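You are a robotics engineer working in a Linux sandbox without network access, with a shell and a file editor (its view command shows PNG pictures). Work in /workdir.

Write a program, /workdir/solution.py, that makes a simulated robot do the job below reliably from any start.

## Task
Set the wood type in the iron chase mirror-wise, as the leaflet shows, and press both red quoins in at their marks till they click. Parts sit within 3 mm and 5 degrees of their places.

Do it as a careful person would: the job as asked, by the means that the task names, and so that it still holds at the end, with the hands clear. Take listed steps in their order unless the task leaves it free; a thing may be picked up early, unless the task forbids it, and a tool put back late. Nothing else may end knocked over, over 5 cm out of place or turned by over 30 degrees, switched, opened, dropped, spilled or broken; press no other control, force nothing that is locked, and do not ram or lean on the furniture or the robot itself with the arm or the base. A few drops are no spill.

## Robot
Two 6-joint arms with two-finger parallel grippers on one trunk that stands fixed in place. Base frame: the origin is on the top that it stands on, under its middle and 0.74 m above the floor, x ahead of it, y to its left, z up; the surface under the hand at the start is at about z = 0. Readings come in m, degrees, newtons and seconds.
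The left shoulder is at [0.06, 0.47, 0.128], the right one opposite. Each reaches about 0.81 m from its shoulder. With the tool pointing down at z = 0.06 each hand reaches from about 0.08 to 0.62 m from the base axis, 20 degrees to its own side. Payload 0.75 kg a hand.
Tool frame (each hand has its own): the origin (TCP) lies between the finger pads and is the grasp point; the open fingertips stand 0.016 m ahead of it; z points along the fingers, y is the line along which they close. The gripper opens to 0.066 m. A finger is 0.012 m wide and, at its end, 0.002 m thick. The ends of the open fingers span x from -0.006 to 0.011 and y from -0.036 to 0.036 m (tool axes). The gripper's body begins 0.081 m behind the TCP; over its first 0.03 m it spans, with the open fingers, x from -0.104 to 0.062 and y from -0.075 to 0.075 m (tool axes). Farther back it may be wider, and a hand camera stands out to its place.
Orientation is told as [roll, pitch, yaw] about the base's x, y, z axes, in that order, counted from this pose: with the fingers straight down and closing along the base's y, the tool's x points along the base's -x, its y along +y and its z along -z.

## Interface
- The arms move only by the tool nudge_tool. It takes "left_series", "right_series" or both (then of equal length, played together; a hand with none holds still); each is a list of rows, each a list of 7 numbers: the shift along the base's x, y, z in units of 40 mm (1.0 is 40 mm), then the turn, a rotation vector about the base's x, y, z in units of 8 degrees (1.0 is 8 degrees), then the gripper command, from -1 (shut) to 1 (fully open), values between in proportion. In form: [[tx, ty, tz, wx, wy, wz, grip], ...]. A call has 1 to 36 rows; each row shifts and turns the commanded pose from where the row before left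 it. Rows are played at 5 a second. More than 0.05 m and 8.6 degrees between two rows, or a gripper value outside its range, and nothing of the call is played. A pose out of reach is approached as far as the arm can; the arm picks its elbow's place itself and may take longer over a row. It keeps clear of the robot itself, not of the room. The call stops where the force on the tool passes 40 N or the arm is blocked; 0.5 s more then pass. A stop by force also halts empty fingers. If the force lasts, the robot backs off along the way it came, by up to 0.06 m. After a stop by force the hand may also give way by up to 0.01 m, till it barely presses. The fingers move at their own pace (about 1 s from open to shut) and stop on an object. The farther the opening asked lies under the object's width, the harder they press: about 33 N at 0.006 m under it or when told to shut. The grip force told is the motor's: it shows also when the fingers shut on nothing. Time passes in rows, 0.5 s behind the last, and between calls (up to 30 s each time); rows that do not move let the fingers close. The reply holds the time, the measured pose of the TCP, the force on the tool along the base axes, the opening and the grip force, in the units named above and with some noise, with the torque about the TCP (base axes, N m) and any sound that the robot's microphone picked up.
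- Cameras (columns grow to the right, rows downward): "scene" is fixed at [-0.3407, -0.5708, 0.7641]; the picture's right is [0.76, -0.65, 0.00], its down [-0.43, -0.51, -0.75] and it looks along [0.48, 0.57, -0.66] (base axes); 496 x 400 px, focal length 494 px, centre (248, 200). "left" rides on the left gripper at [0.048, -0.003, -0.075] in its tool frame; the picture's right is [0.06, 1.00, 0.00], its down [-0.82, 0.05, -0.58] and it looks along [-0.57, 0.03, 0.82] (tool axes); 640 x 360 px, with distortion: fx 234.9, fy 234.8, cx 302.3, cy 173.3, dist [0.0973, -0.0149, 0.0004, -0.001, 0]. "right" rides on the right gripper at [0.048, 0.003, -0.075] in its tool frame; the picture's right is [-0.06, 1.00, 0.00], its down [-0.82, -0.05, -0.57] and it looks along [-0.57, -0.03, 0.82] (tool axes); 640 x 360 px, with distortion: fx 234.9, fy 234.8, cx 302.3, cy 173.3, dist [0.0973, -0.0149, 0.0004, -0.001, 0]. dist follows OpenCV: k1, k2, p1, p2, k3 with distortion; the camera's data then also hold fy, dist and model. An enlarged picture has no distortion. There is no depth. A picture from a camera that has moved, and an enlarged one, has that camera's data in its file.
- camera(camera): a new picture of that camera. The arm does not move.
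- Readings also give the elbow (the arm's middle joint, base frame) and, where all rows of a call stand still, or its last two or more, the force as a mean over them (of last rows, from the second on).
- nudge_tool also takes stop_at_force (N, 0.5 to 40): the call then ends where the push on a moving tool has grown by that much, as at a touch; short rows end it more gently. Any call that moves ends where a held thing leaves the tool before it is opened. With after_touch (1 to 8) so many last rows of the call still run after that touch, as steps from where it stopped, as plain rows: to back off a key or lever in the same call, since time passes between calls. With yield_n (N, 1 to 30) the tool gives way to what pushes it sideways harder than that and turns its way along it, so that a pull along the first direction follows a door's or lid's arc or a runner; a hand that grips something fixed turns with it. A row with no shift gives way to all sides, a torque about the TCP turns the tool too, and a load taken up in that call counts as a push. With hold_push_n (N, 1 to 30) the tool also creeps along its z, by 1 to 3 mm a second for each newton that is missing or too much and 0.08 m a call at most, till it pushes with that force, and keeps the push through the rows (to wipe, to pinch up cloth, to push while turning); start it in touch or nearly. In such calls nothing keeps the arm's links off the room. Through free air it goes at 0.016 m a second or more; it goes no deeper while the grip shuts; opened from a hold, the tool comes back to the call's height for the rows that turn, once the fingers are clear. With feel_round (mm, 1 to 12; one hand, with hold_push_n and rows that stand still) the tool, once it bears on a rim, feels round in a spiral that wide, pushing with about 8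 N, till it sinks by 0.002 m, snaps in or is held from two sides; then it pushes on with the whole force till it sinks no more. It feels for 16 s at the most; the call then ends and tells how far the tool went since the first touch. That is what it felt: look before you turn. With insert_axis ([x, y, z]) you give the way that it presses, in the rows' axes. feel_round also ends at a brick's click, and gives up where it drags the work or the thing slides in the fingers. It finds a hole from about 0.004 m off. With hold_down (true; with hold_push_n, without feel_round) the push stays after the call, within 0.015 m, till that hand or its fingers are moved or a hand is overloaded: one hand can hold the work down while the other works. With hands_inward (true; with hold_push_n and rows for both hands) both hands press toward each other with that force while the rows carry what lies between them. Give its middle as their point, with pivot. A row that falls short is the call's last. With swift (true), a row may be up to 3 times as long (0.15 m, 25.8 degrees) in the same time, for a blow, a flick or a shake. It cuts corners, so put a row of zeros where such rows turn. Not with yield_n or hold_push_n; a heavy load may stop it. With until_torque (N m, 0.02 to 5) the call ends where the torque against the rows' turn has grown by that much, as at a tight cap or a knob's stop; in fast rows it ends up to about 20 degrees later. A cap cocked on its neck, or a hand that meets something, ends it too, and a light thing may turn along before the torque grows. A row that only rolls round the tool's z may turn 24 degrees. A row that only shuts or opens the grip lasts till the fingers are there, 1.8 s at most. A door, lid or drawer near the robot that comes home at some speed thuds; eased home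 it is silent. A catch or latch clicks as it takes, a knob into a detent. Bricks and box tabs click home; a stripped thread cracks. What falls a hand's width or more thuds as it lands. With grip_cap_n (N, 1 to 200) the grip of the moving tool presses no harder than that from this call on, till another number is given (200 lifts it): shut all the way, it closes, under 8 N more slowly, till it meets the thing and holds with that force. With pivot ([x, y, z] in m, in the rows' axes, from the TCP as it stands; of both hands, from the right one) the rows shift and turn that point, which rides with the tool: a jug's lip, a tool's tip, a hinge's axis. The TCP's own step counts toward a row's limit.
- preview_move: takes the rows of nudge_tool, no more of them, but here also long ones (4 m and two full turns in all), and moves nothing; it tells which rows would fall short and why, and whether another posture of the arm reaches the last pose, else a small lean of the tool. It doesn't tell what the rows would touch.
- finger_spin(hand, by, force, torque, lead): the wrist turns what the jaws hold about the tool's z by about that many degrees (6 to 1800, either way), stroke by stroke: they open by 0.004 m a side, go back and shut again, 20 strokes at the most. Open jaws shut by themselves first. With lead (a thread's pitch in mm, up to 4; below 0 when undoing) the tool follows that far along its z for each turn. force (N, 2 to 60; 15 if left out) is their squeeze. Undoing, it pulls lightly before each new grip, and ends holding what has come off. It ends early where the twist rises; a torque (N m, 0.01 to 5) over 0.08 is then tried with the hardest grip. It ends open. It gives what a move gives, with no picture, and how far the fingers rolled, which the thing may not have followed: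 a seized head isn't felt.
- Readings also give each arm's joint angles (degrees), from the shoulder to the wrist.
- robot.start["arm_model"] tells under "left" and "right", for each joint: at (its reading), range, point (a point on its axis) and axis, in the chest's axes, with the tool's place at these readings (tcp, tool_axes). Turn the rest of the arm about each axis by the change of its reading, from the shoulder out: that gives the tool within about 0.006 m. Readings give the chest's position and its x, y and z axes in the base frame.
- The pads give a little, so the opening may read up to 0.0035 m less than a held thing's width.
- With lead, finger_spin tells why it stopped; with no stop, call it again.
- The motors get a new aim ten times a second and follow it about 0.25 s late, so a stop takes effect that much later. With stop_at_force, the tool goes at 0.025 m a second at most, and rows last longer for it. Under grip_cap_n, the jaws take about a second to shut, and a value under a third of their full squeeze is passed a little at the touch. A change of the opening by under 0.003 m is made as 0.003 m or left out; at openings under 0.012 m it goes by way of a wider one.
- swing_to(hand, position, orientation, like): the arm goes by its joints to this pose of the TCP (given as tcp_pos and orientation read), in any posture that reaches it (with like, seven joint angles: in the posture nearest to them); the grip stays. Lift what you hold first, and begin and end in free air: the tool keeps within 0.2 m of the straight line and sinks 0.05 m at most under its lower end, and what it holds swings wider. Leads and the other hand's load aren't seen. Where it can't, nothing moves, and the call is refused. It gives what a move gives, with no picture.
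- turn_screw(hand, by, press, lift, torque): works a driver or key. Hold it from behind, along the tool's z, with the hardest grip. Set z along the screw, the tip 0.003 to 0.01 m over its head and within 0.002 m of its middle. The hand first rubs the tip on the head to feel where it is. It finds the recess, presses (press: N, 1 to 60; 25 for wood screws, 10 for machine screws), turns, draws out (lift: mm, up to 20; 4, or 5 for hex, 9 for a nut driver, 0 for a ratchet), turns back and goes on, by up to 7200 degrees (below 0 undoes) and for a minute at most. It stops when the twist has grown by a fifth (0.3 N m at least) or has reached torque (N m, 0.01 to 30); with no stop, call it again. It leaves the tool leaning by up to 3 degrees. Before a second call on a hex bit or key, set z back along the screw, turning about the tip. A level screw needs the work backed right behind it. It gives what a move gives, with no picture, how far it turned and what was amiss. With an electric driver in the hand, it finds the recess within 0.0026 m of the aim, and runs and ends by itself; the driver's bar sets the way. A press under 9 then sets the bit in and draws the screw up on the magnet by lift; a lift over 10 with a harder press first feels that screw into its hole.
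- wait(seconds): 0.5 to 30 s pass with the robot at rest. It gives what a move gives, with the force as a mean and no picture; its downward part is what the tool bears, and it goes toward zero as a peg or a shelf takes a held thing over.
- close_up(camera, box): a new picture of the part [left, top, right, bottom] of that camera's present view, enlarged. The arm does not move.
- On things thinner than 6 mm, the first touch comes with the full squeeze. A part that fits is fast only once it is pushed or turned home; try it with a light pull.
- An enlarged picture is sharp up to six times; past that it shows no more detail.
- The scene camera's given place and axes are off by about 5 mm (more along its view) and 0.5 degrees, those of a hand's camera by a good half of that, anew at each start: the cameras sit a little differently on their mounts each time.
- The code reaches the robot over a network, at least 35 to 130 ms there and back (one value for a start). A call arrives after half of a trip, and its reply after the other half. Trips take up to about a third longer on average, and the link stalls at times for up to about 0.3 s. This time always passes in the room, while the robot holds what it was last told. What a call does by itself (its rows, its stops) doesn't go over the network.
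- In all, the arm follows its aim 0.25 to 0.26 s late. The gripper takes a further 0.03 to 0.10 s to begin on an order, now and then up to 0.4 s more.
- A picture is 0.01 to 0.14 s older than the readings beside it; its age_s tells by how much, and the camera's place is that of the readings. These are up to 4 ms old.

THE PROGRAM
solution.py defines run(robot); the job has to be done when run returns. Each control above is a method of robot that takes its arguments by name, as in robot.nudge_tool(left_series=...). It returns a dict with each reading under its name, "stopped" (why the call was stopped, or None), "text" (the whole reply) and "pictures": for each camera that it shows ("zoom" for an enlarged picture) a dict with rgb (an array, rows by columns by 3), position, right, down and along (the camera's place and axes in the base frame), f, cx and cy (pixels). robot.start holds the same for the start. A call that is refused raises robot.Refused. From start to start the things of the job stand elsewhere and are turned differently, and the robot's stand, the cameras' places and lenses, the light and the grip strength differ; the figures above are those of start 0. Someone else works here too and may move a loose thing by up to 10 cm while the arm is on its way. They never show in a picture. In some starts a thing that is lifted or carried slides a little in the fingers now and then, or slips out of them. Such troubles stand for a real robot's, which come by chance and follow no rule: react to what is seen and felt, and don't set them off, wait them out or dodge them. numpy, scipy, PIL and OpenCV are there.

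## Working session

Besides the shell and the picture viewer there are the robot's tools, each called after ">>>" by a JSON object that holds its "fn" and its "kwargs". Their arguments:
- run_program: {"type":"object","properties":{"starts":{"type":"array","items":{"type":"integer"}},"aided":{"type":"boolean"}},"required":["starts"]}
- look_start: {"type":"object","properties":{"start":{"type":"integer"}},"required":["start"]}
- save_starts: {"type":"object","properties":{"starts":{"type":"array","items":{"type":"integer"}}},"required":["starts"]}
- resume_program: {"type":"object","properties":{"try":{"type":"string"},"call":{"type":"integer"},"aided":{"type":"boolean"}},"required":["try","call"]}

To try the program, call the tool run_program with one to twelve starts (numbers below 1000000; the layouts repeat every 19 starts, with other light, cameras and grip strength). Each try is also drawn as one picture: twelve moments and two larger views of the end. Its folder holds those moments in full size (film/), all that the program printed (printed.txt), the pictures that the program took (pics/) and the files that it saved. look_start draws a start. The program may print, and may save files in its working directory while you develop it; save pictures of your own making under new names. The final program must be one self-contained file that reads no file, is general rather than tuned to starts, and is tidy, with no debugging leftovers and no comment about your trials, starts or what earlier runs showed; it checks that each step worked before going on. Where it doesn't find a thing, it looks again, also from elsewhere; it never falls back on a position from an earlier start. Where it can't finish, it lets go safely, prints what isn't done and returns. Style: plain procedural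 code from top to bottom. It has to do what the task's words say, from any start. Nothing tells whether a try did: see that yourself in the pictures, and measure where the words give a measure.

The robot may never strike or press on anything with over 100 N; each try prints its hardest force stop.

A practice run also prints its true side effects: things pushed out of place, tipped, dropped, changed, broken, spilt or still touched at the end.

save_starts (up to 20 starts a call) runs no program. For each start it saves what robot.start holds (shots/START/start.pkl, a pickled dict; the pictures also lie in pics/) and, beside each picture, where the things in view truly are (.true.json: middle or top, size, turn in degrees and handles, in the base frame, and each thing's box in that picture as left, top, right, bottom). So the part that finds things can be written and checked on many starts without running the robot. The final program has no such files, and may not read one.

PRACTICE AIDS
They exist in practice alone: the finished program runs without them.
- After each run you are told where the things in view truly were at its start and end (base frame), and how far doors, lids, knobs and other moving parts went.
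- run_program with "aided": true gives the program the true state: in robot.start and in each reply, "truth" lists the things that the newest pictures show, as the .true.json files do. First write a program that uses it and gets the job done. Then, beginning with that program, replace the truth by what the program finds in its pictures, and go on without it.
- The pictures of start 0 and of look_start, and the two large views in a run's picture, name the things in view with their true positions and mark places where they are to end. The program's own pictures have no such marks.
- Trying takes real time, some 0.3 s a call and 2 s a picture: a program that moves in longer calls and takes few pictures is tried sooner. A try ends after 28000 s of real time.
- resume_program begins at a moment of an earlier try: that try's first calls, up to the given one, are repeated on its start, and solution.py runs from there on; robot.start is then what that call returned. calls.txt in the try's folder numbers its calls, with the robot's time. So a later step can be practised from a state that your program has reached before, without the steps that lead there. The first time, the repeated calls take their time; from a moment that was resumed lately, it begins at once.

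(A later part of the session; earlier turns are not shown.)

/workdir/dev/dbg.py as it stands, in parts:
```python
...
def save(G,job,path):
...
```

```bash
cd /workdir; cp solution.py final_v1.py; ls runs/046_start5005 runs/046_start5005/film; cat runs/046_start5005/printed.txt; grep -n -i "stop\|force" runs/046_start5005/calls.txt | head; sed -n '/^def find_parts/,/^# -.* setting/p' solution.py | head -c 26000
```

```text
runs/046_start5005:
calls.txt
film
film.png
pics
printed.txt
solution.py

runs/046_start5005/film:
00_0s.png
01_44s.png
02_91s.png
03_139s.png
04_205s.png
05_311s.png
06_430s.png
07_599s.png
08_833s.png
09_980s.png
10_1150s.png
11_1329s.png
The forme is set, and both quoins have clicked home.
def find_parts(job, views, fallen=None, level=0):
    """Adds the parts, not yet known, that these views show on the table; or a fallen one on the chase's floor."""
    known = [moved(job.chase, solid) for solid in SURROUNDS] if level else grown(fixtures(job), 9)
    waiting = sorted((patch for view in views for patch in patches(view, known, level)
                      if not level or patch.colour == fallen.colour), key=lambda patch: patch.rank)
    while True:
        for patch in waiting:
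            patch.points = patch.points[bare(patch.view, patch.points, grown(solids_of(job.parts), 7))]
        waiting = [patch for patch in waiting if len(patch.points) >= np.clip(0.25 * patch.size, 60, 300)]
        if not waiting:
            return
        first = waiting[0]
        alike = [first] + [patch for patch in waiting[1:] if patch.colour == first.colour
                           and np.linalg.norm(patch.points - first.points.mean(0), axis=1).min() < 14][:2]
        points = np.concatenate([patch.points for patch in alike])
        long = np.ptp(points, axis=0).max() > 60
        kinds = [kind for kind in KINDS if kind.colour == first.colour and (long or not kind.long)]
        part = recognise(job, [patch.view for patch in alike], points, [fallen] if level else kinds, level, fallen)
        if part:
            job.parts.append(part)
        else:
            for patch in alike[:2]:
                patch.points = patch.points[:0]


# ---------------------------------------------------------------- finding a part that lies on other things

def relief(job, middle, size):
    """How high the chase and the known parts stand, on a grid of 2 mm that reaches this far round the middle."""
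    solids = stacked(solids_of(job.parts) + [moved(job.chase, solid) for solid in CHASE.solids])
    grid = np.stack(np.meshgrid(*[np.arange(-size, size + 1, 2)] * 2, 0, indexing='ij'), -1) + middle
    heights = [(z + 1) * (clearance(grid.reshape(-1, 3) + (z + 0.5) * Z, solids) < 0) for z in range(40)]
    return np.max(heights, axis=0).reshape(grid.shape[:2])


def perches(kind, rest, yaw, spots, heights):
    """How a part, lying on this face and turned so, would rest on each spot of a relief, maybe aslant."""
    half = np.ptp(apply(rest, kind.corners), axis=0)[:2] / 2
    feet = np.stack(np.meshgrid(*[np.linspace(-h, h, int(h / 3) + 2) for h in half], 0), -1).reshape(-1, 3)
    cells = np.round((spots[:, None] + apply(turn(Z * yaw), feet))[..., :2] / 2).astype(int) + len(heights) // 2
    below, slants = heights[cells[..., 0], cells[..., 1]].astype(np.float32), np.zeros((len(spots), 3))
    for k in np.argsort(-half):
        slopes = np.linspace(-1, 1, 15) * min(0.7, 21 / half[k])
        slope = slopes[(below[:, None] - np.float32(slopes[:, None] * feet[:, k])).max(2).argmin(1)]
        below -= slope[:, None] * feet[:, k]
        slants += np.arcsin(slope)[:, None] * np.cross(turn(Z * yaw)[:3, k], Z)
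    moves = np.tile(np.eye(4), (len(spots), 1, 1))
    moves[:, :3, :3], moves[:, :3, 3] = Rotation.from_rotvec(slants).as_matrix(), spots + below.max(1)[:, None] * Z
    return moves @ turn(Z * yaw) @ rest


def likely_perches(job, views, kind, spot, reach=48):
    """The resting poses round a spot whose edges the views show best."""
    middle = spot * (1, 1, 0)
    heights = relief(job, middle, 2 * int((reach + np.linalg.norm(kind.size) / 2) / 2 + 2))
    spots = np.stack(np.meshgrid(*[np.arange(-reach, reach + 1, 3)] * 2, 0), -1).reshape(-1, 3)
    maps = [np.pad(np.where(view.covered, 0, edge_maps(view.rgb, 2.5) - 0.4), ((0, 0), (1, 1), (1, 1)))
            for view in views]
    sparse = Record(**{**vars(kind), 'marks': kind.marks[::len(kind.marks) // 130]})
    guesses = []
    for rest in ways_to_lie(kind, True):
        for yaw in np.arange(0, np.pi if kind.long else 2 * np.pi, 6 / kind.size.max()):
            poses = shift(*middle) @ perches(kind, rest, yaw, spots, heights)
            scores, usual = np.zeros(len(spots)), upright(*middle + FLOOR * Z, yaw) @ rest
            for view, edges in zip(views, maps):
                marks = visible_marks(view, sparse, usual)
                local = inv(view.camera) @ poses
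                pixels = project(view, marks[:, 0] @ local[:, :3, :3].transpose(0, 2, 1) + local[:, None, :3, 3]) + 1.5
                u, v = pixels.clip(0, np.array(edges.shape[:0:-1]) - 1).astype(int).transpose(2, 0, 1)
                scores += edges[direction_index(across(view, usual, marks)[1]), v, u].sum(1)
            guesses.append((scores.max(), poses[scores.argmax()]))
    return [pose for _, pose in sorted(guesses, key=lambda guess: -guess[0])[:15]]


def coloured(view, found):
    """Whether the picture shows some warm colour within a fit; for a spacer, whether it shows none."""
    kind, image = found.kind, np.log(view.rgb + 8.0)
    core = apply(found.pose @ kind.middle, (part_points(kind) - kind.middle[:3, 3]) * 0.7)
    u, v = project(view, apply(inv(view.camera), core[in_sight(view, core)])).astype(int).T
    warm = (image[v, u] - np.median(image, axis=(0, 1))) @ (1, 0, -1) > 0.26
    return (warm.sum() > 0.2 * len(warm)) != (kind.colour == 'grey')


def find_perched(job, views, kind, spot):
    """Adds a part that has fallen near this spot, if the views agree on it; it may lean or lie on other things."""
    others, best = solids_of(job.parts) + fixtures(job), Record(merit=0)
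    for pose in likely_perches(job, views, kind, spot):
        for loose in (2.5, 1.5, 0.7):
            fits = [fit_part(view, kind, pose, looseness(kind, pose, 1, 1, 1.5, 1.5) * loose, others) for view in views]
            pose = pose @ twist(np.average([untwist(inv(pose) @ found.pose) for found in fits], axis=0,
                                           weights=[max(merit(found), 1) for found in fits]))
        part = new_part(kind, pose, sum(map(merit, fits)), {})
        share = sum(found.hits for found in fits) / (sum(found.count for found in fits) + 1)
        witnesses = sum(convincing(view, found) and coloured(view, found) for view, found in zip(views, fits))
        if (part.merit > best.merit and share > 0.55 and witnesses > 1
                and not any(overlap(part, other) for other in job.parts)):
            best = part
    if best.merit:
        job.parts.append(best)


# ---------------------------------------------------------------- planning

HOVER = 45          # how far above its grip the hand comes and goes
PASSING = 36        # how far the jaws open when a part is passed from hand to hand
OWN_ROOM = 150      # how far from the axis of its own base an arm holds a lifted part at least
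SIDE = 730          # how far the robot may go to either side of the chase, clear of the room's walls
FINGER_POINTS = np.array([(x, y, z) for z in (0, 5, 10, 16, 23, 32, 45, 60)
                          for x in np.linspace(-5 - 0.36 * z, 5 + 0.2 * z, 3) for y in (0.1 * z, 2 + 0.45 * z)]
                         + [(27, 24, 61), (-32, 36, 75), (18, 30, 84)])
BODY_POINTS = np.array([(x, y * side, z) for side in (1, -1) for x, y, z in (
    (62, 21, 79), (75, 21, 98), (75, 21, 140), (25, 75, 97), (-35, 75, 97), (25, 75, 130), (-35, 75, 130),
    (-72, 45, 97), (-108, 18, 97), (-108, 18, 135), (30, 35, 190), (-30, 35, 190), (30, 30, 250), (-30, 30, 250))])


def hand_points(opening):
    finger = FINGER_POINTS + Y * opening / 2
    return np.r_[finger, finger * (1, -1, 1), BODY_POINTS]


def stacked(solids):
    return np.array([np.resize(solid, (10, 4)) for solid in solids])


def clearance(points, solids):
    """For each point, how far it is from the nearest of the stacked solids at least."""
    return (solids[..., :3] @ points.T - solids[..., 3:]).max(1).min(0)


def room_without(job, part):
    """The solids that the hand has to keep off while it deals with this part."""
    sides = [prism(rect(-900, 900, y, y + 500), 0, 900, shift(y=job.chase[1, 3]))[0] for y in (SIDE, -SIDE - 500)]
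    return stacked(solids_of(other for other in job.parts if other is not part) + grown([job.leaflet], 8) + sides
                   + [moved(job.chase, solid) for solid in CHASE.solids] + grown(TRUNK, 10))


def hand_room(hand, opening, room):
    points = apply(hand, hand_points(opening))
    body = len(BODY_POINTS)
    gaps = clearance(points, room)
    return min(gaps[:-body].min(), gaps[-body:].min() - 7, points[-body:, 2].min() - 7)


def trunk_room(hand, opening):
    return clearance(apply(hand, hand_points(opening)), stacked(TRUNK)).min()


def awkwardness(arm, hand):
    """How badly a pose suits the arm; infinite where it is out of reach."""
    q = joints_to(arm, shift(z=HOVER) @ hand)
    if not in_range(arm, q, 4.5 * DEG):
        return np.inf
    _, _, elbow, _, pitch, roll = q / DEG
    excess = np.array([(55 - elbow) / 12, (35 - pitch) / 12, (pitch - 105) / 8, (abs(roll) - 145) / 12,
                       tilt_of(hand) / DEG / 22])
    return (excess.clip(0) ** 2).sum()


def cost_at(arm, hand, opening, room):
    cost = awkwardness(arm, hand)
    if cost == np.inf:
        return cost
    gap = hand_room(hand, opening, room)
    return cost + (max(0, 11 - gap) / 4) ** 2 if gap > 1 else np.inf


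def route(job, arm, goal):
    """The stops of a way through free air to the goal, drawn in and lifted as far as need be."""
    room = room_without(job, arm.load and arm.load.part)

    def gap(hand):
        gaps = [hand_room(hand, arm.opening if arm.load is None else arm.width, room)]
        if arm.load:
            points = apply(hand @ inv(arm.load.grip), part_points(arm.load.part.kind))
            gaps += [clearance(points, room).min(), points[:, 2].min()]
        return min(gaps)

    def drawn_in(hand, reach, lift):
        line = (hand[:3, 3] - arm.shoulder) * (1, 1, 0)
        radius = np.linalg.norm(line)
        return shift(*line * (np.clip(radius, 240, reach) / radius - 1) + Z * lift) @ hand

    enough = min(9, gap(arm.hand) - 1, gap(goal) - 1)
    best = (-np.inf, [goal])
    for detour in (None, (480, 25), (400, 25), (320, 25), (400, 80), (280, 80)):
        stops = [drawn_in(hand, *detour) for hand in (arm.hand, goal) if detour] + [goal]
        if all(within_reach(arm, stop) for stop in stops):
            hands = [hand_at(arm, q) for start, end in zip([arm.hand] + stops, stops)
                     for q in path(arm, start, end, 70)]
            least = min(gap(hand) if trunk_room(hand, arm.width) > 30 or apart(hand, goal)[0] < 90
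                        or apart(hand, arm.hand)[0] < 90 else 0 for hand in hands)
            if least >= enough:
                return stops
            best = max(best, (least, stops), key=lambda one: one[0])
    return best[1]


def go_round(job, arm, goal):
    for stop in route(job, arm, goal):
        move(arm, stop, 120 if arm.load else 200)


def travel(job, arm, goal):
    """Takes the hand to the goal, once the other hand is out of the way."""
    for other in job.arms:
        if other is not arm and apart(other.hand, station(other, *REST))[0] > 30:
            go_round(job, other, station(other, *REST))
    go_round(job, arm, goal)


def allowed(arm, hand, opening):
    """Whether the robot, which keeps clear of itself, lets the hand go there."""
    if trunk_room(hand, opening) > 40:
        return True
    line = (hand[:3, 3] - arm.shoulder) * (1, 1, 0)
    stops = [shift(*line * (300 / np.linalg.norm(line) - 1) + Z * 90) @ hand, shift(z=HOVER) @ hand, hand]
    aims = [tool_at(arm, q) for start, end in zip([arm.hand] + stops, stops) for q in path(arm, start, end, 500)]
    rows = [row[:6] + [2 * opening / OPEN - 1] for row in rows_for(arm, aims, 10)]
    return 'short' not in arm.robot.preview_move(**{arm.name + '_series': rows})['text']


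def span(kind, grip):
    """The part's width between the jaws."""
    return abs(grip[:3, 1]) @ kind.size


def open_for(kind, grip):
    return min(span(kind, grip) + 14, OPEN)


def setting_grips(kind):
    """The grips (the hand in the part's frame) with which a part can go into the chase."""
    height = 14 if kind is QUOIN else kind.size[2] / 2 - 0.5
    leans = (0, 10, -10) + (20, -20) * (kind is not QUOIN and kind is not THICK)
    return [shift(z=height + 0.04 * abs(lean)) @ turn(Z * yaw) @ turn(Y * lean * DEG)
            for yaw in (0, np.pi) for lean in leans]


def lies_flat(kind, pose):
    """Whether the part is a reglet on its side, which one hand alone cannot stand up."""
    return kind.long and abs(pose[2, 2]) < 0.5


def moving_grips(kind, pose, depth):
    """The grips, this far below its top at the most, with which a part can be lifted from wherever it lies."""
    grips = []
    up = nearest_axis(pose[2, :3])
    half = abs(up) @ kind.size / 2
    height, leans = max(2 * half - depth, half, 7.5), (0, 15, -15, -27, 38, -36, 47)
    if lies_flat(kind, pose):
        height, leans = 3, leans[:3]
    for jaws in (X, Y, Z, -X, -Y, -Z):
        if abs(jaws) @ kind.size < 50 and jaws @ up == 0:
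            square = shift(*up * (height - half)) @ kind.middle
            square[:3, :3] = np.c_[np.cross(jaws, up), jaws, up]
            grips += [square @ turn(Y * lean * DEG) for lean in leans]
    return grips


def uprightness(kind, pose):
    """The part's pose, told in that one of its like-looking ways which stands most upright."""
    return max((pose @ half for half in kind.turns), key=lambda T: round(T[2, 2], 3))


def free_rests(job, kind, room, count, up):
    """Poses on free table in which a part could be put down, each with a cost for being cramped.

    The part either keeps this one of its directions up, or is turned a quarter toward upright.
    """
    faces = [turn(axis * np.pi / 2) for axis in (0 * X, X, -X, Y, -Y, 2 * Y)]
    now = max(faces, key=lambda face: face[2, :3] @ up)
    faces = [grounded(kind, face @ inv(kind.middle)) for face in faces
             if face is now or 0.5 < face[2, 2] - now[2, 2] < 1.5]
    points = part_points(kind)
    for _ in range(12 * count):
        x, y, yaw = job.dice.uniform(30, 480), job.dice.normal(0, 170), job.dice.uniform(-np.pi, np.pi)
        pose = upright(x, y, 0, yaw) @ faces[job.dice.integers(len(faces))]
        corners = apply(pose, points)
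        gap = clearance(corners, room).min()
        if gap > 12 and corners[:, 0].min() > 0 and abs(y) < 450:
            yield pose, (max(0, 28 - gap) / 10) ** 2
            count -= 1
            if not count:
                return


def endings_for(job, kind, place, tilt=0, failed=()):
    """The arms and grips that can hold a part at this place in the chase, also when tilted; the best first."""
    outside = stacked(grown([job.leaflet], 15) + grown(TRUNK, 32))
    endings = []
    for arm in job.arms:
        for grip in setting_grips(kind):
            cost = (cost_at(arm, job.chase @ place @ grip, span(kind, grip) + 5, outside)
                    + awkwardness(arm, job.chase @ turn(-X * tilt) @ place @ grip))
            endings += [(cost + distrust(failed, arm, grip), arm, grip, half) for half in kind.turns[:2]]
    return sorted(endings, key=lambda ending: ending[0])


def distrust(failed, arm, grip):
    """A cost for an arm and a grip with which more than one of these steps has failed."""
    return 5 * max(0, sum(step.arm is arm and apart(step.grip, grip)[1] < 3 * DEG for step in failed) - 1)


def plan(job, part, endings, failed):
    """The next step for a part: an arm, a grip, and a pose on the table if it has to be put down on its way."""
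    kind = part.kind
    part.pose = uprightness(kind, part.pose)
    room = room_without(job, part)

    def straight_in(pose, ask):
        best = Record(cost=np.inf)
        for cost, arm, grip, half in endings if pose[2, 2] > 0.98 else ():
            if cost < best.cost:
                hand, opening = pose @ half @ grip, open_for(kind, grip)
                cost += cost_at(arm, hand, opening, room)
                if cost < best.cost and (allowed(arm, hand, opening) if ask else trunk_room(hand, opening) > 32):
                    best = Record(cost=cost, arm=arm, grip=grip, opening=opening, half=half, rest=None)
        return best

    def outlook(pose):
        if pose[2, 2] > 0.98:
            return min(straight_in(pose, False).cost, 25 + abs(pose[1, 3]) / 40)
        righting = [cost_at(arm, pose @ grip, open_for(kind, grip), room) for grip in moving_grips(kind, pose, 13)
                    if tilt_of(grip) < tilt_of(pose) - 25 * DEG for arm in job.arms]
        return 32 - 20 * pose[2, 2] + min(righting + [18])

    best = straight_in(part.pose, True)
    if best.cost < 6:
        return best
    for spare, depth, brush in ((14, 13, 0), (7, 8, 0), (5, 7, 2)):
        picks = [(cost_at(arm, part.pose @ grip, span(kind, grip) + spare, room - (0, 0, 0, brush))
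                  + distrust(failed, arm, grip), arm, grip)
                 for arm in job.arms for grip in moving_grips(kind, part.pose, depth)]
        picks = [(cost, arm, grip) for cost, arm, grip in sorted(picks, key=lambda pick: pick[0])
                 if cost < np.inf and allowed(arm, part.pose @ grip, span(kind, grip) + spare)]
        if picks and lies_flat(kind, part.pose):
            cost, arm, grip = picks[0]
            return Record(cost=cost, arm=arm, grip=grip, opening=span(kind, grip) + spare, half=np.eye(4), rest=None)
        rests = [(cramp + 5 + outlook(pose), pose)
                 for pose, cramp in free_rests(job, kind, room, 400 * bool(picks), part.pose[2, :3])]
        for ahead, pose in sorted(rests, key=lambda rest: rest[0]):
            for cost, arm, grip in picks:
                if cost + ahead >= best.cost:
                    break
                put = way_down(arm, kind, grip, pose, room)
                if cost + ahead + put.cost < best.cost:
                    best = Record(cost=cost + ahead + put.cost, arm=arm, grip=grip, opening=span(kind, grip) + spare,
                                  half=np.eye(4), rest=put)
        if best.cost < np.inf:
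            return best
    part.barred = True
    raise Trouble('no hand can get at the %s' % kind.name)


def way_down(arm, kind, grip, pose, room):
    """How to let go of a part so that it comes to lie in this pose; it may tip the last few degrees."""
    best = Record(cost=np.inf)
    lean = np.arctan2(-(pose @ grip)[2, 0], (pose @ grip)[2, 2]) / DEG
    if abs((pose @ grip)[2, 1]) > 0.1:
        return best
    for tip in (0, 8, 15) if abs(lean) > 30 else (0,):
        if -40 < lean - tip * np.sign(lean) < 52:
            release = grounded(kind, pose @ grip @ turn(-Y * tip * np.sign(lean) * DEG) @ inv(grip))
            hand, opening = release @ grip, open_for(kind, grip)
            cost = cost_at(arm, hand, opening, room) + (tip / 10) ** 2
            if cost < best.cost and trunk_room(hand, opening) > 32:
                best = Record(cost=cost, pose=pose, release=release)
    return best


def meeting(job, giver, taker):
    """Where, over free table, a reglet is best held out edge up, and the two grips: a hand on either slope of it."""
    kind, room = giver.load.part.kind, room_without(job, giver.load.part)
    helds = [half @ giver.load.grip for half in kind.turns if (half @ giver.load.grip)[1, 2] > 0.5]
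    grips = [shift(60 * end, 0, 5) @ turn(Y * end * 20 * DEG) @ turn(Z * yaw) for end in (1, -1) for yaw in (0, np.pi)]
    best = Record(cost=np.inf)
    for rest, cramp in free_rests(job, kind, room, 400, Z):
        pose = shift(z=70) @ rest @ turn(X * np.pi / 4)
        for held, grip in ((held, grip) for held in helds for grip in grips):
            wrists = apply(pose @ held, PALM * Z) - apply(pose @ grip, PALM * Z)
            if giver.side * wrists[1] > 120 and held[0, 2] * grip[0, 3] < 5:
                cost = cramp + sum(cost_at(arm, pose @ hand, PASSING, room) + 50 * (trunk_room(pose @ hand, OPEN) < 50)
                                   for arm, hand in ((giver, held), (taker, grip)))
                if cost < best.cost:
                    best = Record(cost=cost, pose=pose, held=held, grip=grip)
    if best.cost == np.inf:
        raise Trouble('there is no room to pass the %s from hand to hand' % kind.name)
    return best


# ---------------------------------------------------------------- handling

def around(kind, pose, margin):
    return apply(pose, kind.corners + margin * np.sign(kind.corners - kind.middle[:3, 3]) * (1, 1, 0.3))


def in_the_way(job, part):
    """The solids that may hide a part."""
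    return solids_of(other for other in job.parts if other is not part) + [moved(job.chase, solid)
                                                                          for solid in CHASE.solids]


def nearest_like(kind, pose, expected):
    return min((pose @ half for half in kind.turns), key=lambda T: apart(T, expected)[1])


def lose(job, part):
    """Notes that a part has gone from its place, so that it is sought round there."""
    job.parts = [other for other in job.parts if other is not part]
    job.lost.append(part)
    if part.slot:
        part.slot.part = None


def identify(job, arm, part):
    """Makes sure, from close by, what the part is and how it lies; returns its pose as this arm sees it."""
    find_parts(job, [look(arm)])
    kind, level = part.kind, apply(part.pose, part.kind.corners)[:, 2].min()
    view, others = look(arm, around(kind, part.pose, 16)), in_the_way(job, part)
    slant = np.arccos(min(abs(part.pose[2, :3]).max(), 1)) / DEG
    found = fit_part(view, kind, part.pose, looseness(kind, part.pose, 3, 2.5, 0.6 + slant / 4, 3), others, 4)
    face_up = part.pose[2, 2] > 0.9
    if not part.sure or found.share < 0.7 or face_up and kind.size[2] == TYPE_HEIGHT:
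        fallen = kind if kind is QUOIN or part.sure or not face_up else None
        kinds = [other for other in KINDS if (other.colour, other.long) == (kind.colour, kind.long)
                 and (other is kind or face_up)]
        points = middle_of(kind, part.pose) + [x * part.pose[:3, 0] * max(1, kind.size[0] / 40) + y * part.pose[:3, 1]
                                               + z * part.pose[:3, 2] for x in (-9, 9) for y in (-9, 9) for z in (-9, 9)]
        found = max(match(view, kinds, points, level, fallen, others) + [found], key=merit)
    if found.share < 0.55 or found.hits < min(1.2 * found.kind.size[:2].sum(), 120):
        lose(job, part)
        raise Trouble('the %s is not where it was' % kind.name)
    seen = nearest_like(found.kind, found.pose, part.pose)
    distance, angle = apart(seen @ found.kind.middle, part.pose @ kind.middle)
    part.kind, part.pose, part.sure = found.kind, grounded(found.kind, seen, level), True
    job.parts = [other for other in job.parts if other is part or other.slot or not overlap(part, other)]
    if found.kind is not kind or distance > 9 or angle > 8 * DEG:
        raise Trouble('the %s lies otherwise than thought' % found.kind.name)
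    return seen


def check_grip(job, arm):
    """Measures how the held part sits between the fingers; tells whether it could be made out."""
    kind, grip = arm.load.part.kind, arm.load.grip
    if arm.width < span(kind, grip) - 4:
        raise Trouble('the %s has slipped out' % kind.name)
    view = look(arm, None if kind.long else around(kind, arm.hand @ inv(grip), 8))
    spread = carried(grip, sigmas(1.5, 0.4, 0.15 if kind.long else 1.5, 0.6, 1.5, 0.6))
    found = fit_part(view, kind, view.hand @ inv(grip), spread, reach=2.5)
    if found.share < 0.72:
        starts = [view.hand @ shift(x, 0, z) @ turn(Y * pitch * DEG) @ inv(grip)
                  for x in (-4, 0, 4) for z in ((0,) if kind.long else (0, -4)) for pitch in range(-24, 25, 8)]
        other = max((fit_part(view, kind, T, 1.5 * spread) for T in starts), key=merit)
        found = other if merit(other) > merit(found) + 15 else found
    if found.share > 0.45:
        arm.load.grip = inv(found.pose) @ view.hand
    return found.share > 0.45


def take_hold(arm, part, pose, grip):
    """Closes in on a part that is seen in this pose, and shuts the jaws on it."""
    kind = part.kind
    settle(arm, pose @ grip, 1.3, 50)
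    grip = inv(pose) @ arm.hand
    set_jaws(arm, 0)
    if abs(arm.width + 1 - span(kind, grip)) > 3:
        raise Trouble('the jaws have missed the %s' % kind.name)
    square = nearest_axis(grip[:3, 1])
    grip[:3, :3] = turn(np.cross(grip[:3, 1], square))[:3, :3] @ grip[:3, :3]
    grip[:3, 3] -= square * (square @ (grip - kind.middle)[:3, 3])
    arm.load = Record(part=part, grip=grip)


def pick_up(job, part, step):
    kind, arm, grip = part.kind, step.arm, step.grip
    arm.opening = OPEN
    hover = shift(z=HOVER) @ part.pose @ grip
    lookout = shift(z=20) @ hover @ shift(x=50)
    afar = kind.long and cost_at(arm, shift(z=-30) @ lookout, OPEN, room_without(job, part)) < 30
    travel(job, arm, lookout if afar else hover)
    count = len(job.parts)
    seen = identify(job, arm, part)
    if len(job.parts) > count and hand_room(seen @ grip, step.opening, room_without(job, part)) < 1:
        raise Trouble('something has come to lie beside the %s' % kind.name)
    arm.opening = step.opening
    move(arm, shift(z=20) @ seen @ grip, 80)
    view = look(arm, None if kind.long else around(kind, seen, 7))
    found = fit_part(view, kind, seen, looseness(kind, seen, 1, 1, 0.3, 0.5), in_the_way(job, part), 2.5)
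    if found.share < 0.45:
        raise Trouble('the %s is no longer below the hand' % kind.name)
    take_hold(arm, part, found.pose, grip)
    line = (arm.hand[:3, 3] - arm.shoulder) * (1, 1, 0)
    move(arm, shift(*line * max(0, OWN_ROOM / np.linalg.norm(line) - 1) + Z * HOVER) @ arm.hand, 60)
    check_grip(job, arm)


def let_go(arm, pose, gap):
    """Stops pressing, opens the jaws by this gap and rises from the part, which is left in this pose."""
    part = arm.load.part
    ease_off(arm, 1.5)
    opening = max(span(part.kind, arm.load.grip) + gap, 12.5)
    part.pose, arm.load = pose, None
    set_jaws(arm, opening)
    move(arm, shift(z=HOVER) @ arm.hand, 40)


def put_dow
```

View /workdir/runs/046_start5005/film.png

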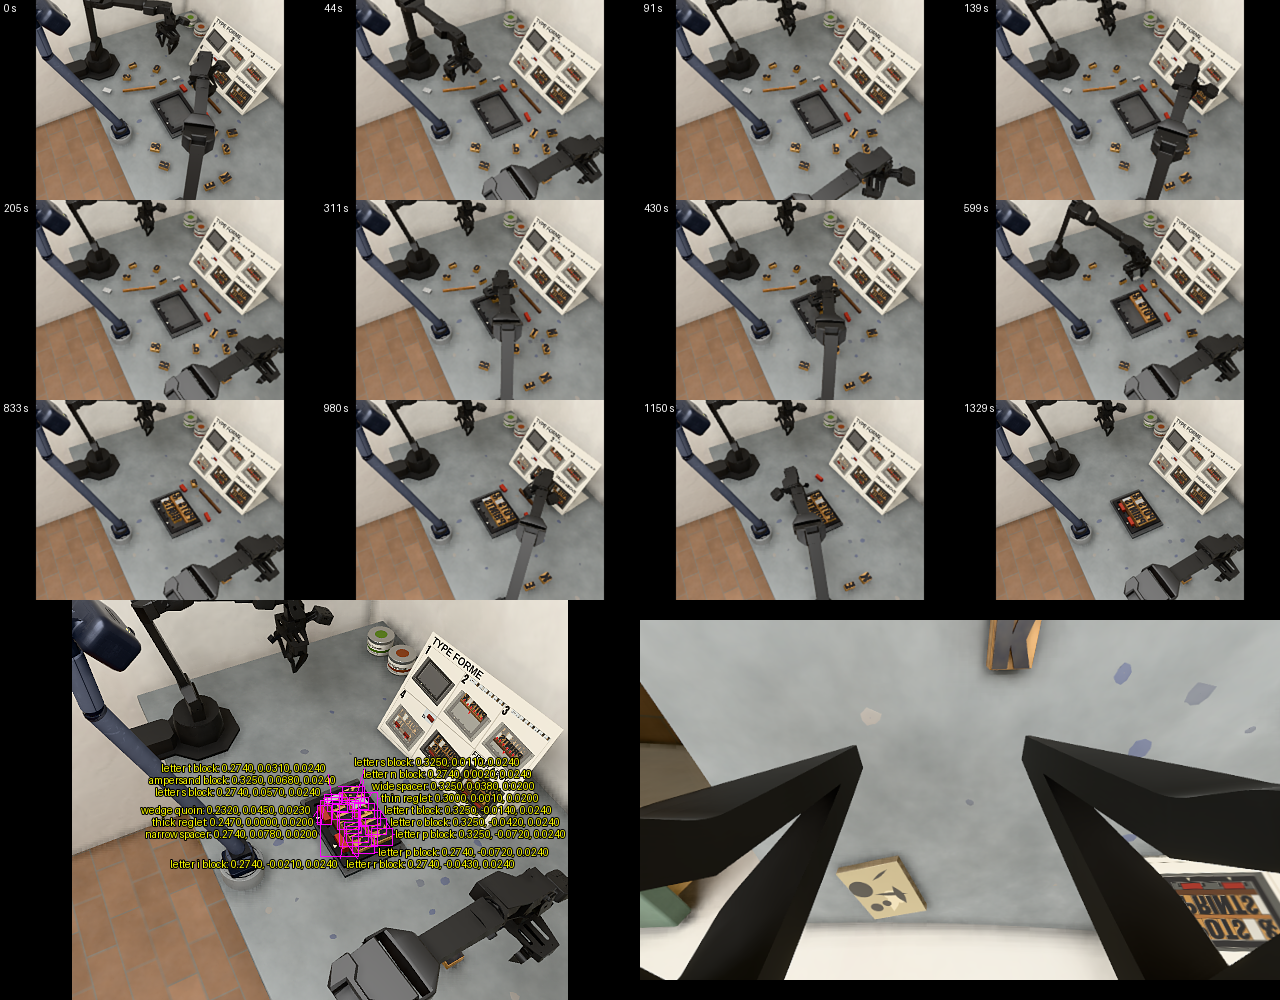

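```bash
cd /workdir; sed -n '/^def put_down/,$p' solution.py
```

```text
def put_down(job, arm, rest):
    part = arm.load.part
    travel(job, arm, shift(z=HOVER) @ rest.release @ arm.load.grip)
    part.pose = arm.hand @ inv(arm.load.grip)
    find_parts(job, [look(arm)])
    if clearance(apply(rest.pose, part_points(part.kind)), room_without(job, part)).min() < 8:
        raise Trouble('the place for the %s is taken' % part.kind.name)
    check_grip(job, arm)
    hand = rest.release @ arm.load.grip
    move(arm, shift(z=6) @ hand, 60)
    move(arm, shift(z=-1.5) @ hand, 20, (0, 0, -1.5))
    let_go(arm, shift(*(arm.hand - hand)[:2, 3]) @ rest.pose, 12)


def hand_over(job, giver):
    """Passes a reglet that was lifted on its side to the other hand, which takes it by its upright faces."""
    taker = next(arm for arm in job.arms if arm is not giver)
    part, kind = giver.load.part, giver.load.part.kind
    way = meeting(job, giver, taker)
    giver.load.grip = way.held
    travel(job, giver, way.pose @ way.held)
    check_grip(job, giver)
    part.pose = giver.hand @ inv(giver.load.grip)
    taker.opening = PASSING
    go_round(job, taker, part.pose @ way.grip @ shift(z=80))
    move(taker, part.pose @ way.grip @ shift(z=28), 60)
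    view = look(taker)
    found = search(view, kind, part.pose, looseness(kind, part.pose, 4, 4, 1, 1))
    try:
        take_hold(taker, part, found.pose if found.share > 0.45 else part.pose, way.grip)
        giver.load = None
    finally:
        empty = taker if giver.load else giver
        set_jaws(empty, PASSING)
        move(empty, empty.hand @ shift(z=80), 50)


# ---------------------------------------------------------------- work in the chase

def see_chase(job, view):
    """The chase's pose as this view shows it, which takes up what error is left in the arm's readings."""
    if view.arm.load:
        view.arm.load.part.pose = view.hand @ inv(view.arm.load.grip)
    spread = carried(inv(job.chase) @ view.hand, sigmas(2.5, 2.5, 2.5, 0.6, 0.6, 0.6))
    found = fit(view, CHASE, job.chase, spread, (12, 6, 3, 2), solids_of(job.parts))
    return found.pose if found.share > 0.4 else job.chase


def standing(kind, place):
    """A place in the chase, set right for a part that stands flat on its floor and between its walls."""
    return upright(place[0, 3], 0 if kind.long else place[1, 3], 0, heading(place))


def measure(job, view, chase, part, guesses):
    """Finds a part standing on the chase's floor near one of these places; tells whether it is there."""
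    kind = part.kind
    others = [moved(chase @ inv(job.chase), solid) for solid in in_the_way(job, part)]
    found = max((fit_part(view, kind, chase @ guess, looseness(kind, guess, 1.5, 0.4, 0.4, 1.5), others, 2)
                 for guess in guesses), key=merit)
    place = inv(chase) @ found.pose
    if found.share < 0.55 or place[2, 3] > 2.5 or tilt_of(place) > 3 * DEG:
        return False
    part.pose = job.chase @ standing(kind, place)
    return True


def place_of(job, part):
    return inv(job.chase) @ part.pose


def shortfall(job, slot):
    """How far the slot's part has yet to go toward the far wall."""
    return (slot.home - place_of(job, slot.part))[0, 3]


def measure_close(job, arm, part):
    """Measures a part in the chase from right above it."""
    place = place_of(job, part)
    chase = see_chase(job, look(arm))
    view = look(arm, None if part.kind.long else around(part.kind, chase @ place, 10))
    return (measure(job, view, chase, part, [shift(x) @ place for x in (0, -3, 3)])
            or measure(job, view, chase, part, [shift(x, y) @ place @ turn(Z * yaw * DEG * 42 / part.kind.size.max())
                                                for x in (-8, -4, 0, 4) for y in (-6, -2, 2) for yaw in (-10, 0, 10)]))


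def inspect(job, slots):
    """Measures where the parts of these slots lie, from above and if need be from close by."""
    if not slots:
        return
    x = np.mean([slot.home[0, 3] for slot in slots])
    room = room_without(job, None)
    hands = [job.chase @ shift(x, 0, 125) @ turn(X * lean * DEG) @ turn(Z * np.pi) for lean in (0, 12, -12)]
    _, arm, hand = min(((cost_at(arm, shift(z=-HOVER) @ hand, OPEN, room) + 0.1 * k, arm, hand)
                        for arm in job.arms for k, hand in enumerate(hands)), key=lambda way: way[0])
    arm.opening = OPEN
    travel(job, arm, hand)
    view = look(arm, apply(job.chase, [(x - 65, -112, WALL), (x - 65, 112, WALL), (x + 65, 0, WALL)]))
    chase = see_chase(job, view)
    for slot in slots:
        part = slot.part
        guesses = [shift(x) @ place_of(job, part) for x in np.arange(shortfall(job, slot), -slot.short - 9, -3)]
        if not measure(job, view, chase, part, guesses):
            _, arm, grip, _ = endings_for(job, part.kind, place_of(job, part))[0]
            arm.opening = OPEN
            travel(job, arm, shift(z=HOVER) @ part.pose @ grip)
            if not measure_close(job, arm, part):
                lose(job, part)


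def way_in(job, slot):
    """The pose in which a slot's part is set down, and how far to the right of it it first comes down."""
    def corners(slots):
        return np.concatenate([apply(place_of(job, other.part), other.kind.corners) for other in slots if other.part])

    start, gap = grounded(slot.kind, shift(x=-slot.short) @ slot.home @ turn(X * slot.rock)), slot.gap
    if slot.kind is THIN:
        start[0, 3] = corners(slot.after)[:, 0].min() - slot.short - THIN.size[1] / 2
    elif slot.after:
        gap += np.clip(apply(start, slot.kind.corners)[:, 1].max() - corners(slot.after)[:, 1].min(), 0, 12)
    return start, gap


def press_part(arm, chase, pose, force):
    """Brings the held part to a pose in the chase and presses; gives the pose that it has got to."""
    move(arm, chase @ pose @ arm.load.grip, 20, chase[:3, :3] @ force)
    return inv(chase) @ arm.hand @ inv(arm.load.grip)


def set_down(job, arm, slot):
    """Brings the held part down on the chase's floor, against what lies to its left.

    A quoin stays back till its foot is past the reglet's top, and comes forward before it meets the wall's.
    """
    start, gap = way_in(job, slot)
    left = apply(start, slot.kind.corners)[:, 1].max()
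    tilted = shift(y=left) @ turn(-X * slot.tilt) @ shift(y=-left) @ start
    low, weight = shift(0, -gap, slot.low) @ tilted, 2 * bool(slot.tilt)
    for back in (3, 4.5, 1.5) if slot.kind is QUOIN else (0, 0, 0):
        travel(job, arm, job.chase @ shift(-back, -gap, 35) @ tilted @ arm.load.grip)
        if not check_grip(job, arm):
            raise Trouble('the %s cannot be made out in the hand' % slot.kind.name)
        chase = see_chase(job, look(arm))
        settle(arm, chase @ shift(-back, -gap, 19 if slot.tilt else 24) @ tilted @ arm.load.grip)
        if slot.tilt:
            for x, z in ((-back, 11), (0, 10)) if slot.kind is QUOIN else ((0, 6),):
                press_part(arm, chase, shift(x, 0, z) @ low, (0, 0, 0))
            place = press_part(arm, chase, low, (slot.lean, 0, -weight))
        else:
            settle(arm, chase @ low @ arm.load.grip, 1.2, 40)
            place = inv(chase) @ arm.hand @ inv(arm.load.grip)
        aside = 0.5
        for force in (4.5, 7, 10) if (place - low)[2, 3] < 6 else ():
            for pose in [shift(z=slot.low) @ tilted] * (force < 5) + [start]:
                down = 3 if pose is start else weight
                place = press_part(arm, chase, shift(y=aside) @ pose, (slot.lean, force, -down))
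                aside = np.clip(place[1, 3] - pose[1, 3], -3, 7)
            if place[2, 3] < 4.5:
                return chase
        move(arm, arm.hand, 30, (0, 0, 0))
        move(arm, shift(z=30) @ arm.hand, 30)
    raise Trouble('the %s does not go down into its place' % slot.kind.name)


def press_home(arm):
    """Presses the held quoin down, harder and harder, till it clicks."""
    for force in (7, 11, 15, 19, 23, 26, 29, 32):
        before = len(arm.sounds)
        move(arm, arm.hand, 20, -force * Z)
        if 'snap' in arm.sounds[before:]:
            return
    raise Trouble('the quoin does not click')


def insert(job, arm, slot):
    part = arm.load.part
    chase = set_down(job, arm, slot)
    place = standing(part.kind, inv(chase) @ arm.hand @ inv(arm.load.grip))
    if part.kind is QUOIN:
        press_home(arm)
        place = nearest_like(QUOIN, slot.home, place)
    before = len(arm.sounds)
    let_go(arm, job.chase @ place, 4)
    set_jaws(arm, OPEN)
    if 'pop' in arm.sounds[before:]:
        raise Trouble('the quoin has come loose again')
    slot.part, part.slot = part, slot
    if part.kind is not QUOIN and not measure_close(job, arm, part):
        inspect(job, [slot])
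    if slot.part is None:
        raise Trouble('the %s is not where it was set down' % part.kind.name)


def push_home(job, slots):
    """Pushes parts toward the far wall with the tips of the shut fingers, leaning so that they lie flat on them."""
    fingers = [turn(-Y * 24 * DEG) @ shift(x=-2) @ turn(Z * yaw) for yaw in (np.pi / 2, -np.pi / 2)]
    outside = stacked(grown([job.leaflet], 15) + grown(TRUNK, 25))
    forme = np.concatenate([apply(place_of(job, part), part_points(part.kind)) for part in job.parts if part.slot])
    lanes = [np.clip(place_of(job, slot.part)[1, 3], 13 - BREADTH, BREADTH - 13) for slot in slots]
    behind = [shift(forme[abs(forme[:, 1] - y) < 10, 0].min() - 5, y) for y in lanes]
    _, arm, tips = min(((sum(cost_at(arm, job.chase @ spot @ tips, 0, outside) for spot in behind), arm, tips)
                        for arm in job.arms for tips in fingers), key=lambda way: way[0])
    arm.opening = OPEN
    travel(job, arm, job.chase @ shift(z=50) @ behind[len(slots) // 2] @ tips)
    chase = see_chase(job, look(arm))
    set_jaws(arm, 0)
    for slot, spot in zip(slots, behind):
        first, last = (12.5, 8.5) if slot.kind is THICK else (6, 5.5)
        home = shift(slot.home[0, 3] - slot.kind.size[1] / 2, spot[1, 3], last)
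        move(arm, chase @ shift(z=30) @ spot @ tips, 60)
        settle(arm, chase @ shift(z=first) @ spot @ tips, 2, 40)
        move(arm, chase @ home @ tips, 20, chase[:3, 0] * 5.5)
        move(arm, shift(*chase[:3, :3] @ (-5, 0, 1)) @ arm.hand, 30, (0, 0, 0))
        move(arm, shift(*chase[:3, :3] @ (-6, 0, 22)) @ arm.hand, 50)
    move(arm, shift(z=30) @ arm.hand, 60)


# ---------------------------------------------------------------- the job

def new_slot(kind, home, after, short, low, tilt=0, gap=3.5, lean=0, rock=0):
    """Where a part belongs in the chase, and how it goes in after those of the given slots.

    It comes down this much short of its place and a gap to the right of it, till its left end is this
    low over the floor. Tilted (degrees), it rests with its right end on the rim while it slides left.
    It leans (N) on what lies beyond it, and is rocked back (degrees) to give the far finger room.
    """
    return Record(kind=kind, home=home, after=after, short=short, low=low, tilt=tilt * DEG, gap=gap, lean=lean,
                  rock=rock * DEG, part=None, tries=0, failed=[])


def new_row(kinds, far, short):
    left, slots = BREADTH, []
    for kind in kinds:
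        home = upright(far - TYPE_LENGTH / 2, left - 0.25 - kind.size[0] / 2, 0, -np.pi / 2)
        slots.append(new_slot(kind, home, slots[-1:], short, 14 if len(slots) == len(kinds) - 1 else 2.5))
        left -= kind.size[0] + 0.25
    return slots


def new_stages():
    """The slots in the leaflet's order, in groups that are filled and then pushed home together."""
    first, thin, second, thick, quoins = DEPTH - np.cumsum([0, TYPE_LENGTH, THIN.size[1], TYPE_LENGTH, THICK.size[1]])
    row = new_row(FIRST_ROW, first, 6.5)
    groups = (row + [new_slot(THIN, upright((thin + second) / 2, 0, 0, -np.pi / 2), row, 9, 0, 3.3, 6)],
              new_row(SECOND_ROW, second, 9),
              [new_slot(THICK, upright((thick + quoins) / 2, 0, 0, -np.pi / 2), [], 5, 0, 3.3, 6, 1, 8)],
              [new_slot(QUOIN, shift((quoins - DEPTH) / 2, y), [], 0, 2, 6.5, 3.5, 1) for y in (MARK, -MARK)])
    return [Record(slots=slots, pushes=3, measured=True) for slots in groups]


def look_round(job, spot):
    """Wide views of the table round this spot."""
    arm = min(job.arms, key=lambda arm: np.linalg.norm((spot - arm.shoulder)[:2]))
    line = spot - arm.shoulder
    bearing, radius = -arm.side * np.arctan2(line[1], line[0]) / DEG, np.hypot(*line[:2])
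    views = []
    for roll, aside, short in ((0, 0, 0), (90, 0, 0), (-90, 0, 0), (0, 0, 90), (45, -70, -30), (-45, 70, -30)):
        distance = np.clip(radius - short, 190, 480)
        hand = station(arm, bearing + aside / distance / DEG, distance, 170, roll)
        if cost_at(arm, shift(z=-HOVER) @ hand, OPEN, room_without(job, None)) < 20 and trunk_room(hand, OPEN) > 40:
            arm.opening = OPEN
            travel(job, arm, hand)
            views.append(look(arm))
    return views


def find_again(job, lost):
    """Seeks a part round the place where it was lost; over other things, it may have come to lie on them."""
    spot = middle_of(lost.kind, lost.pose)
    views = look_round(job, spot)
    below = apply(lost.pose, part_points(lost.kind)) * (1, 1, 0) + 5 * Z
    if views and lost.sure and clearance(below, stacked(in_the_way(job, lost))).min() < 10:
        find_perched(job, views, lost.kind, spot)
    for level in (0, FLOOR):
        find_parts(job, views, lost.kind, level)


def choose(job, slot):
    """A loose part that is of the slot's kind, or else the likeliest to be; looks for more where there is none."""
    kind = slot.kind
    while job.lost:
        find_again(job, job.lost.pop())
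    while True:
        loose = [part for part in job.parts if not (part.slot or part.barred) and part.kind.colour == kind.colour]
        fitting = [part for part in loose if part.kind is kind]
        if fitting:
            return min(fitting, key=lambda part: apart(part.pose, job.chase @ slot.home)[0])
        doubtful = [(max(part.rivals.get(kind.name, 0), 1) / part.merit, part) for part in loose
                    if not part.sure and part.kind.long == kind.long and part.pose[2, 2] > 0.9]
        likeness, part = max(doubtful, key=lambda one: one[0], default=(0, None))
        if likeness > 0.3 * len(job.surveys):
            part.kind = kind
            return part
        if not job.surveys:
            raise Trouble('the %s is nowhere to be seen' % kind.name)
        aside = job.surveys.pop()
        for arm in job.arms:
            arm.opening = OPEN
            travel(job, arm, station(arm, *REST))
            views = survey(arm, aside)
            for level in (0, FLOOR):
                find_parts(job, views, kind, level)


def recover(job):
    """Leaves both hands empty and in free air."""
    for arm in job.arms:
        load = arm.load
        if load and arm.width < span(load.part.kind, load.grip) - 4:
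            load.part.pose, arm.load = arm.hand @ inv(load.grip), None
            lose(job, load.part)
        if arm.load is None and 1 < arm.width < 50 and arm.opening == 0:
            set_jaws(arm, arm.width + 6)
        if arm.hand[2, 3] < 55:
            move(arm, shift(z=60 - arm.hand[2, 3]) @ arm.hand, 40)
        if arm.load:
            kind, room = load.part.kind, room_without(job, load.part)
            rests = [way_down(arm, kind, load.grip, pose, room) for pose, _ in
                     free_rests(job, kind, room, 400, load.grip[:3, 2])]
            rest = min(rests, key=lambda rest: rest.cost)
            if rest.cost == np.inf:
                raise Trouble('there is no room to put the %s down' % kind.name)
            put_down(job, arm, rest)


def stands_ready(job, part, slot):
    """Whether a loose part already stands in the chase as it would after being set down there."""
    place = nearest_like(part.kind, place_of(job, part), slot.home)
    x, y, z = (place - slot.home)[:3, 3]
    return -slot.short - 9 < x < 3 and abs(y) < 10 and abs(z) < 3 and apart(place, slot.home)[1] < 10 * DEG


def fill(job, slot):
    """Brings a part for this slot one step nearer to it."""
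    part = choose(job, slot)
    if part.kind is not QUOIN and stands_ready(job, part, slot):
        part.pose = job.chase @ standing(part.kind, nearest_like(part.kind, place_of(job, part), slot.home))
        slot.part, part.slot = part, slot
        inspect(job, [slot])
        return
    endings = endings_for(job, part.kind, way_in(job, slot)[0], slot.tilt, slot.failed)
    step = plan(job, part, endings, slot.failed)
    slot.failed.append(step)
    part.pose = part.pose @ step.half
    pick_up(job, part, step)
    if step.rest:
        put_down(job, step.arm, step.rest)
    elif lies_flat(part.kind, part.pose):
        hand_over(job, step.arm)
    else:
        insert(job, step.arm, slot)
    slot.failed.pop()


def next_step(job):
    """Does the first thing that is missing; tells whether there was any that is still worth trying."""
    for stage in job.stages:
        for slot in stage.slots:
            if slot.part is None:
                slot.tries += 1
                if slot.tries <= 12:
                    fill(job, slot)
                return slot.tries <= 12
        if not stage.measured:
            inspect(job, stage.slots)
            stage.measured = True
            return True
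        short = [slot for slot in stage.slots if slot.kind is not QUOIN and shortfall(job, slot) > 2]
        if short and stage.pushes:
            stage.measured, stage.pushes = False, stage.pushes - 1
            push_home(job, stage.slots[-1:] if stage.slots[-1].kind is THIN else short)
            for slot in short:
                slot.part.pose = shift(*job.chase[:3, 0] * shortfall(job, slot)) @ slot.part.pose
            return True
    return False


def get_bearings(job, aside):
    """Finds the chase, the leaflet and the parts, and how the cameras and the joints err.

    The views are taken this many degrees aside of their usual places.
    """
    for arm in job.arms:
        calibrate_camera(arm)
    job.views, job.sightings = [view for arm in job.arms for view in survey(arm, aside)], []
    find_chase(job)
    for arm in job.arms:
        arm.elbow_room = SIDE - 30 + arm.side * job.chase[1, 3]
        calibrate_arm(job, arm, aside / 2)
    find_leaflet(job)
    find_parts(job, job.views)


def set_forme(job):
    """Works on while there is something to do; after any trouble it empties its hands and takes stock anew."""
    for _ in range(120):
        try:
            recover(job)
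            if not next_step(job):
                return
        except Trouble as trouble:
            job.trouble = trouble


def wind_up(job):
    """Empties the hands, takes a last look at the forme and draws the arms back."""
    for _ in range(3):
        try:
            recover(job)
            for stage in job.stages:
                inspect(job, [slot for slot in stage.slots if slot.part and slot.kind.size[1] == TYPE_LENGTH])
            for arm in job.arms:
                travel(job, arm, station(arm, *REST))
            return
        except Trouble as trouble:
            job.trouble = trouble


def faults(job):
    """What the forme still lacks."""
    result = []
    for slot in (slot for stage in job.stages for slot in stage.slots):
        distance, angle = apart(place_of(job, slot.part), slot.home) if slot.part else (np.inf, 0)
        if distance > 3 or angle > 5 * DEG:
            result.append('the %s is not in its place' % slot.kind.name)
    locked = job.sounds.count('snap') - job.sounds.count('pop')
    return result + ['%d of the 2 quoins clicked home' % locked] * (locked < 2)


def run(robot):
    sounds = []
    job = Record(arms=[new_arm(robot, 'left', 1, sounds), new_arm(robot, 'right', -1, sounds)], sounds=sounds,
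                 parts=[], lost=[], stages=new_stages(), surveys=[2, 6], dice=np.random.default_rng(0), trouble=None)
    for aside in (0, 4, 8):
        try:
            get_bearings(job, aside)
            break
        except Trouble as trouble:
            job.trouble = trouble
    else:
        print('Not done, no part is set: %s.' % job.trouble)
        return
    set_forme(job)
    wind_up(job)
    if faults(job):
        print('Not done: %s. The last trouble: %s.' % ('; '.join(faults(job)), job.trouble))
    else:
        print('The forme is set, and both quoins have clicked home.')
```

```bash
cd /workdir; head -5 runs/046_start5005/calls.txt | cut -c1-250; grep -n -iv "nudge_tool$\|camera$\|close_up$" runs/046_start5005/calls.txt | cut -c1-200 | head -20; ls runs/046_start5005/pics | wc -l; du -sh runs; df -h . | tail -1
```

```text
1 3.0 s nudge_tool
2 3.1 s camera
3 7.5 s nudge_tool
4 7.5 s camera
5 11.2 s nudge_tool
434
17G	runs
/dev/vda        252G   19G   63G  24% /
```

```bash
cd /workdir; awk 'length>120{print FILENAME": "FNR": "length}' src/*.py; cat > dev/ends.py <<'EOF'
import sys, glob, cv2, numpy as np
from PIL import Image
tiles=[]
for d in sorted(glob.glob('runs/%s_start*' % sys.argv[1])):
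    f=sorted(glob.glob(d+'/film/*.png'))[-1]
    im=np.array(Image.open(f).convert('RGB'))
    red=(im[...,0].astype(int)>1.9*im[...,1].astype(int)+10)&(im[...,0]>90)
    red[:150]=False; red[:,:150]=False; red[:,330:]=False; red[330:]=False
    n,l,st,c=cv2.connectedComponentsWithStats(red.astype(np.uint8))
    k=np.argsort(-st[1:,4])[:2]+1
    x,y=c[k].mean(0).astype(int)+(20,-12)
    t=cv2.resize(im[y-45:y+45,x-50:x+50],None,fx=3.2,fy=3.2,interpolation=cv2.INTER_CUBIC)
    cv2.putText(t,d[-4:],(4,18),0,0.6,(255,255,0),2)
    tiles.append(t)
while len(tiles)%4: tiles.append(0*tiles[0])
Image.fromarray(np.vstack([np.hstack(tiles[i:i+4]) for i in range(0,len(tiles),4)])).save('view/ends.png')
EOF
python3 dev/ends.py 046
```

```text
src/e_parts.py: 215: 123
src/g_hand.py: 38: 121/workdir/dev/ends.py:11: RuntimeWarning: Mean of empty slice.
  x,y=c[k].mean(0).astype(int)+(20,-12)
numpy/_core/_methods.py:136: RuntimeWarning: invalid value encountered in divide
  ret = um.true_divide(
/workdir/dev/ends.py:11: RuntimeWarning: invalid value encountered in cast
  x,y=c[k].mean(0).astype(int)+(20,-12)
/workdir/dev/ends.py:12: RuntimeWarning: overflow encountered in scalar add
  t=cv2.resize(im[y-45:y+45,x-50:x+50],None,fx=3.2,fy=3.2,interpolation=cv2.INTER_CUBIC)
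/workdir/dev/ends.py:12: RuntimeWarning: overflow encountered in scalar subtract
  t=cv2.resize(im[y-45:y+45,x-50:x+50],None,fx=3.2,fy=3.2,interpolation=cv2.INTER_CUBIC)
Traceback (most recent call last):
  File "/workdir/dev/ends.py", line 12, in <module>
    t=cv2.resize(im[y-45:y+45,x-50:x+50],None,fx=3.2,fy=3.2,interpolation=cv2.INTER_CUBIC)
cv2.error: OpenCV(4.12.0) /io/opencv/modules/imgproc/src/resize.cpp:4208: error: (-215:Assertion failed) !ssize.empty() in function 'resize'
```

View /workdir/view/ends.png

```text
The path /workdir/view/ends.png does not exist. Please provide a valid path.
```

```bash
cd /workdir; cat > dev/ends.py <<'EOF'
import sys, glob, cv2, numpy as np
from PIL import Image
tiles=[]
for d in sorted(glob.glob('runs/%s_start*' % sys.argv[1])):
    f=sorted(glob.glob(d+'/film/*.png'))[-1]
    im=np.array(Image.open(f).convert('RGB'))
    t=cv2.resize(im[160:340,200:380],None,fx=2.2,fy=2.2,interpolation=cv2.INTER_CUBIC)
    cv2.putText(t,d[-4:],(4,18),0,0.6,(255,255,0),2)
    tiles.append(t)
while len(tiles)%4: tiles.append(0*tiles[0])
Image.fromarray(np.vstack([np.hstack(tiles[i:i+4]) for i in range(0,len(tiles),4)])).save('view/ends.png')
EOF
python3 dev/ends.py 046
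```

```text
(no output)
```

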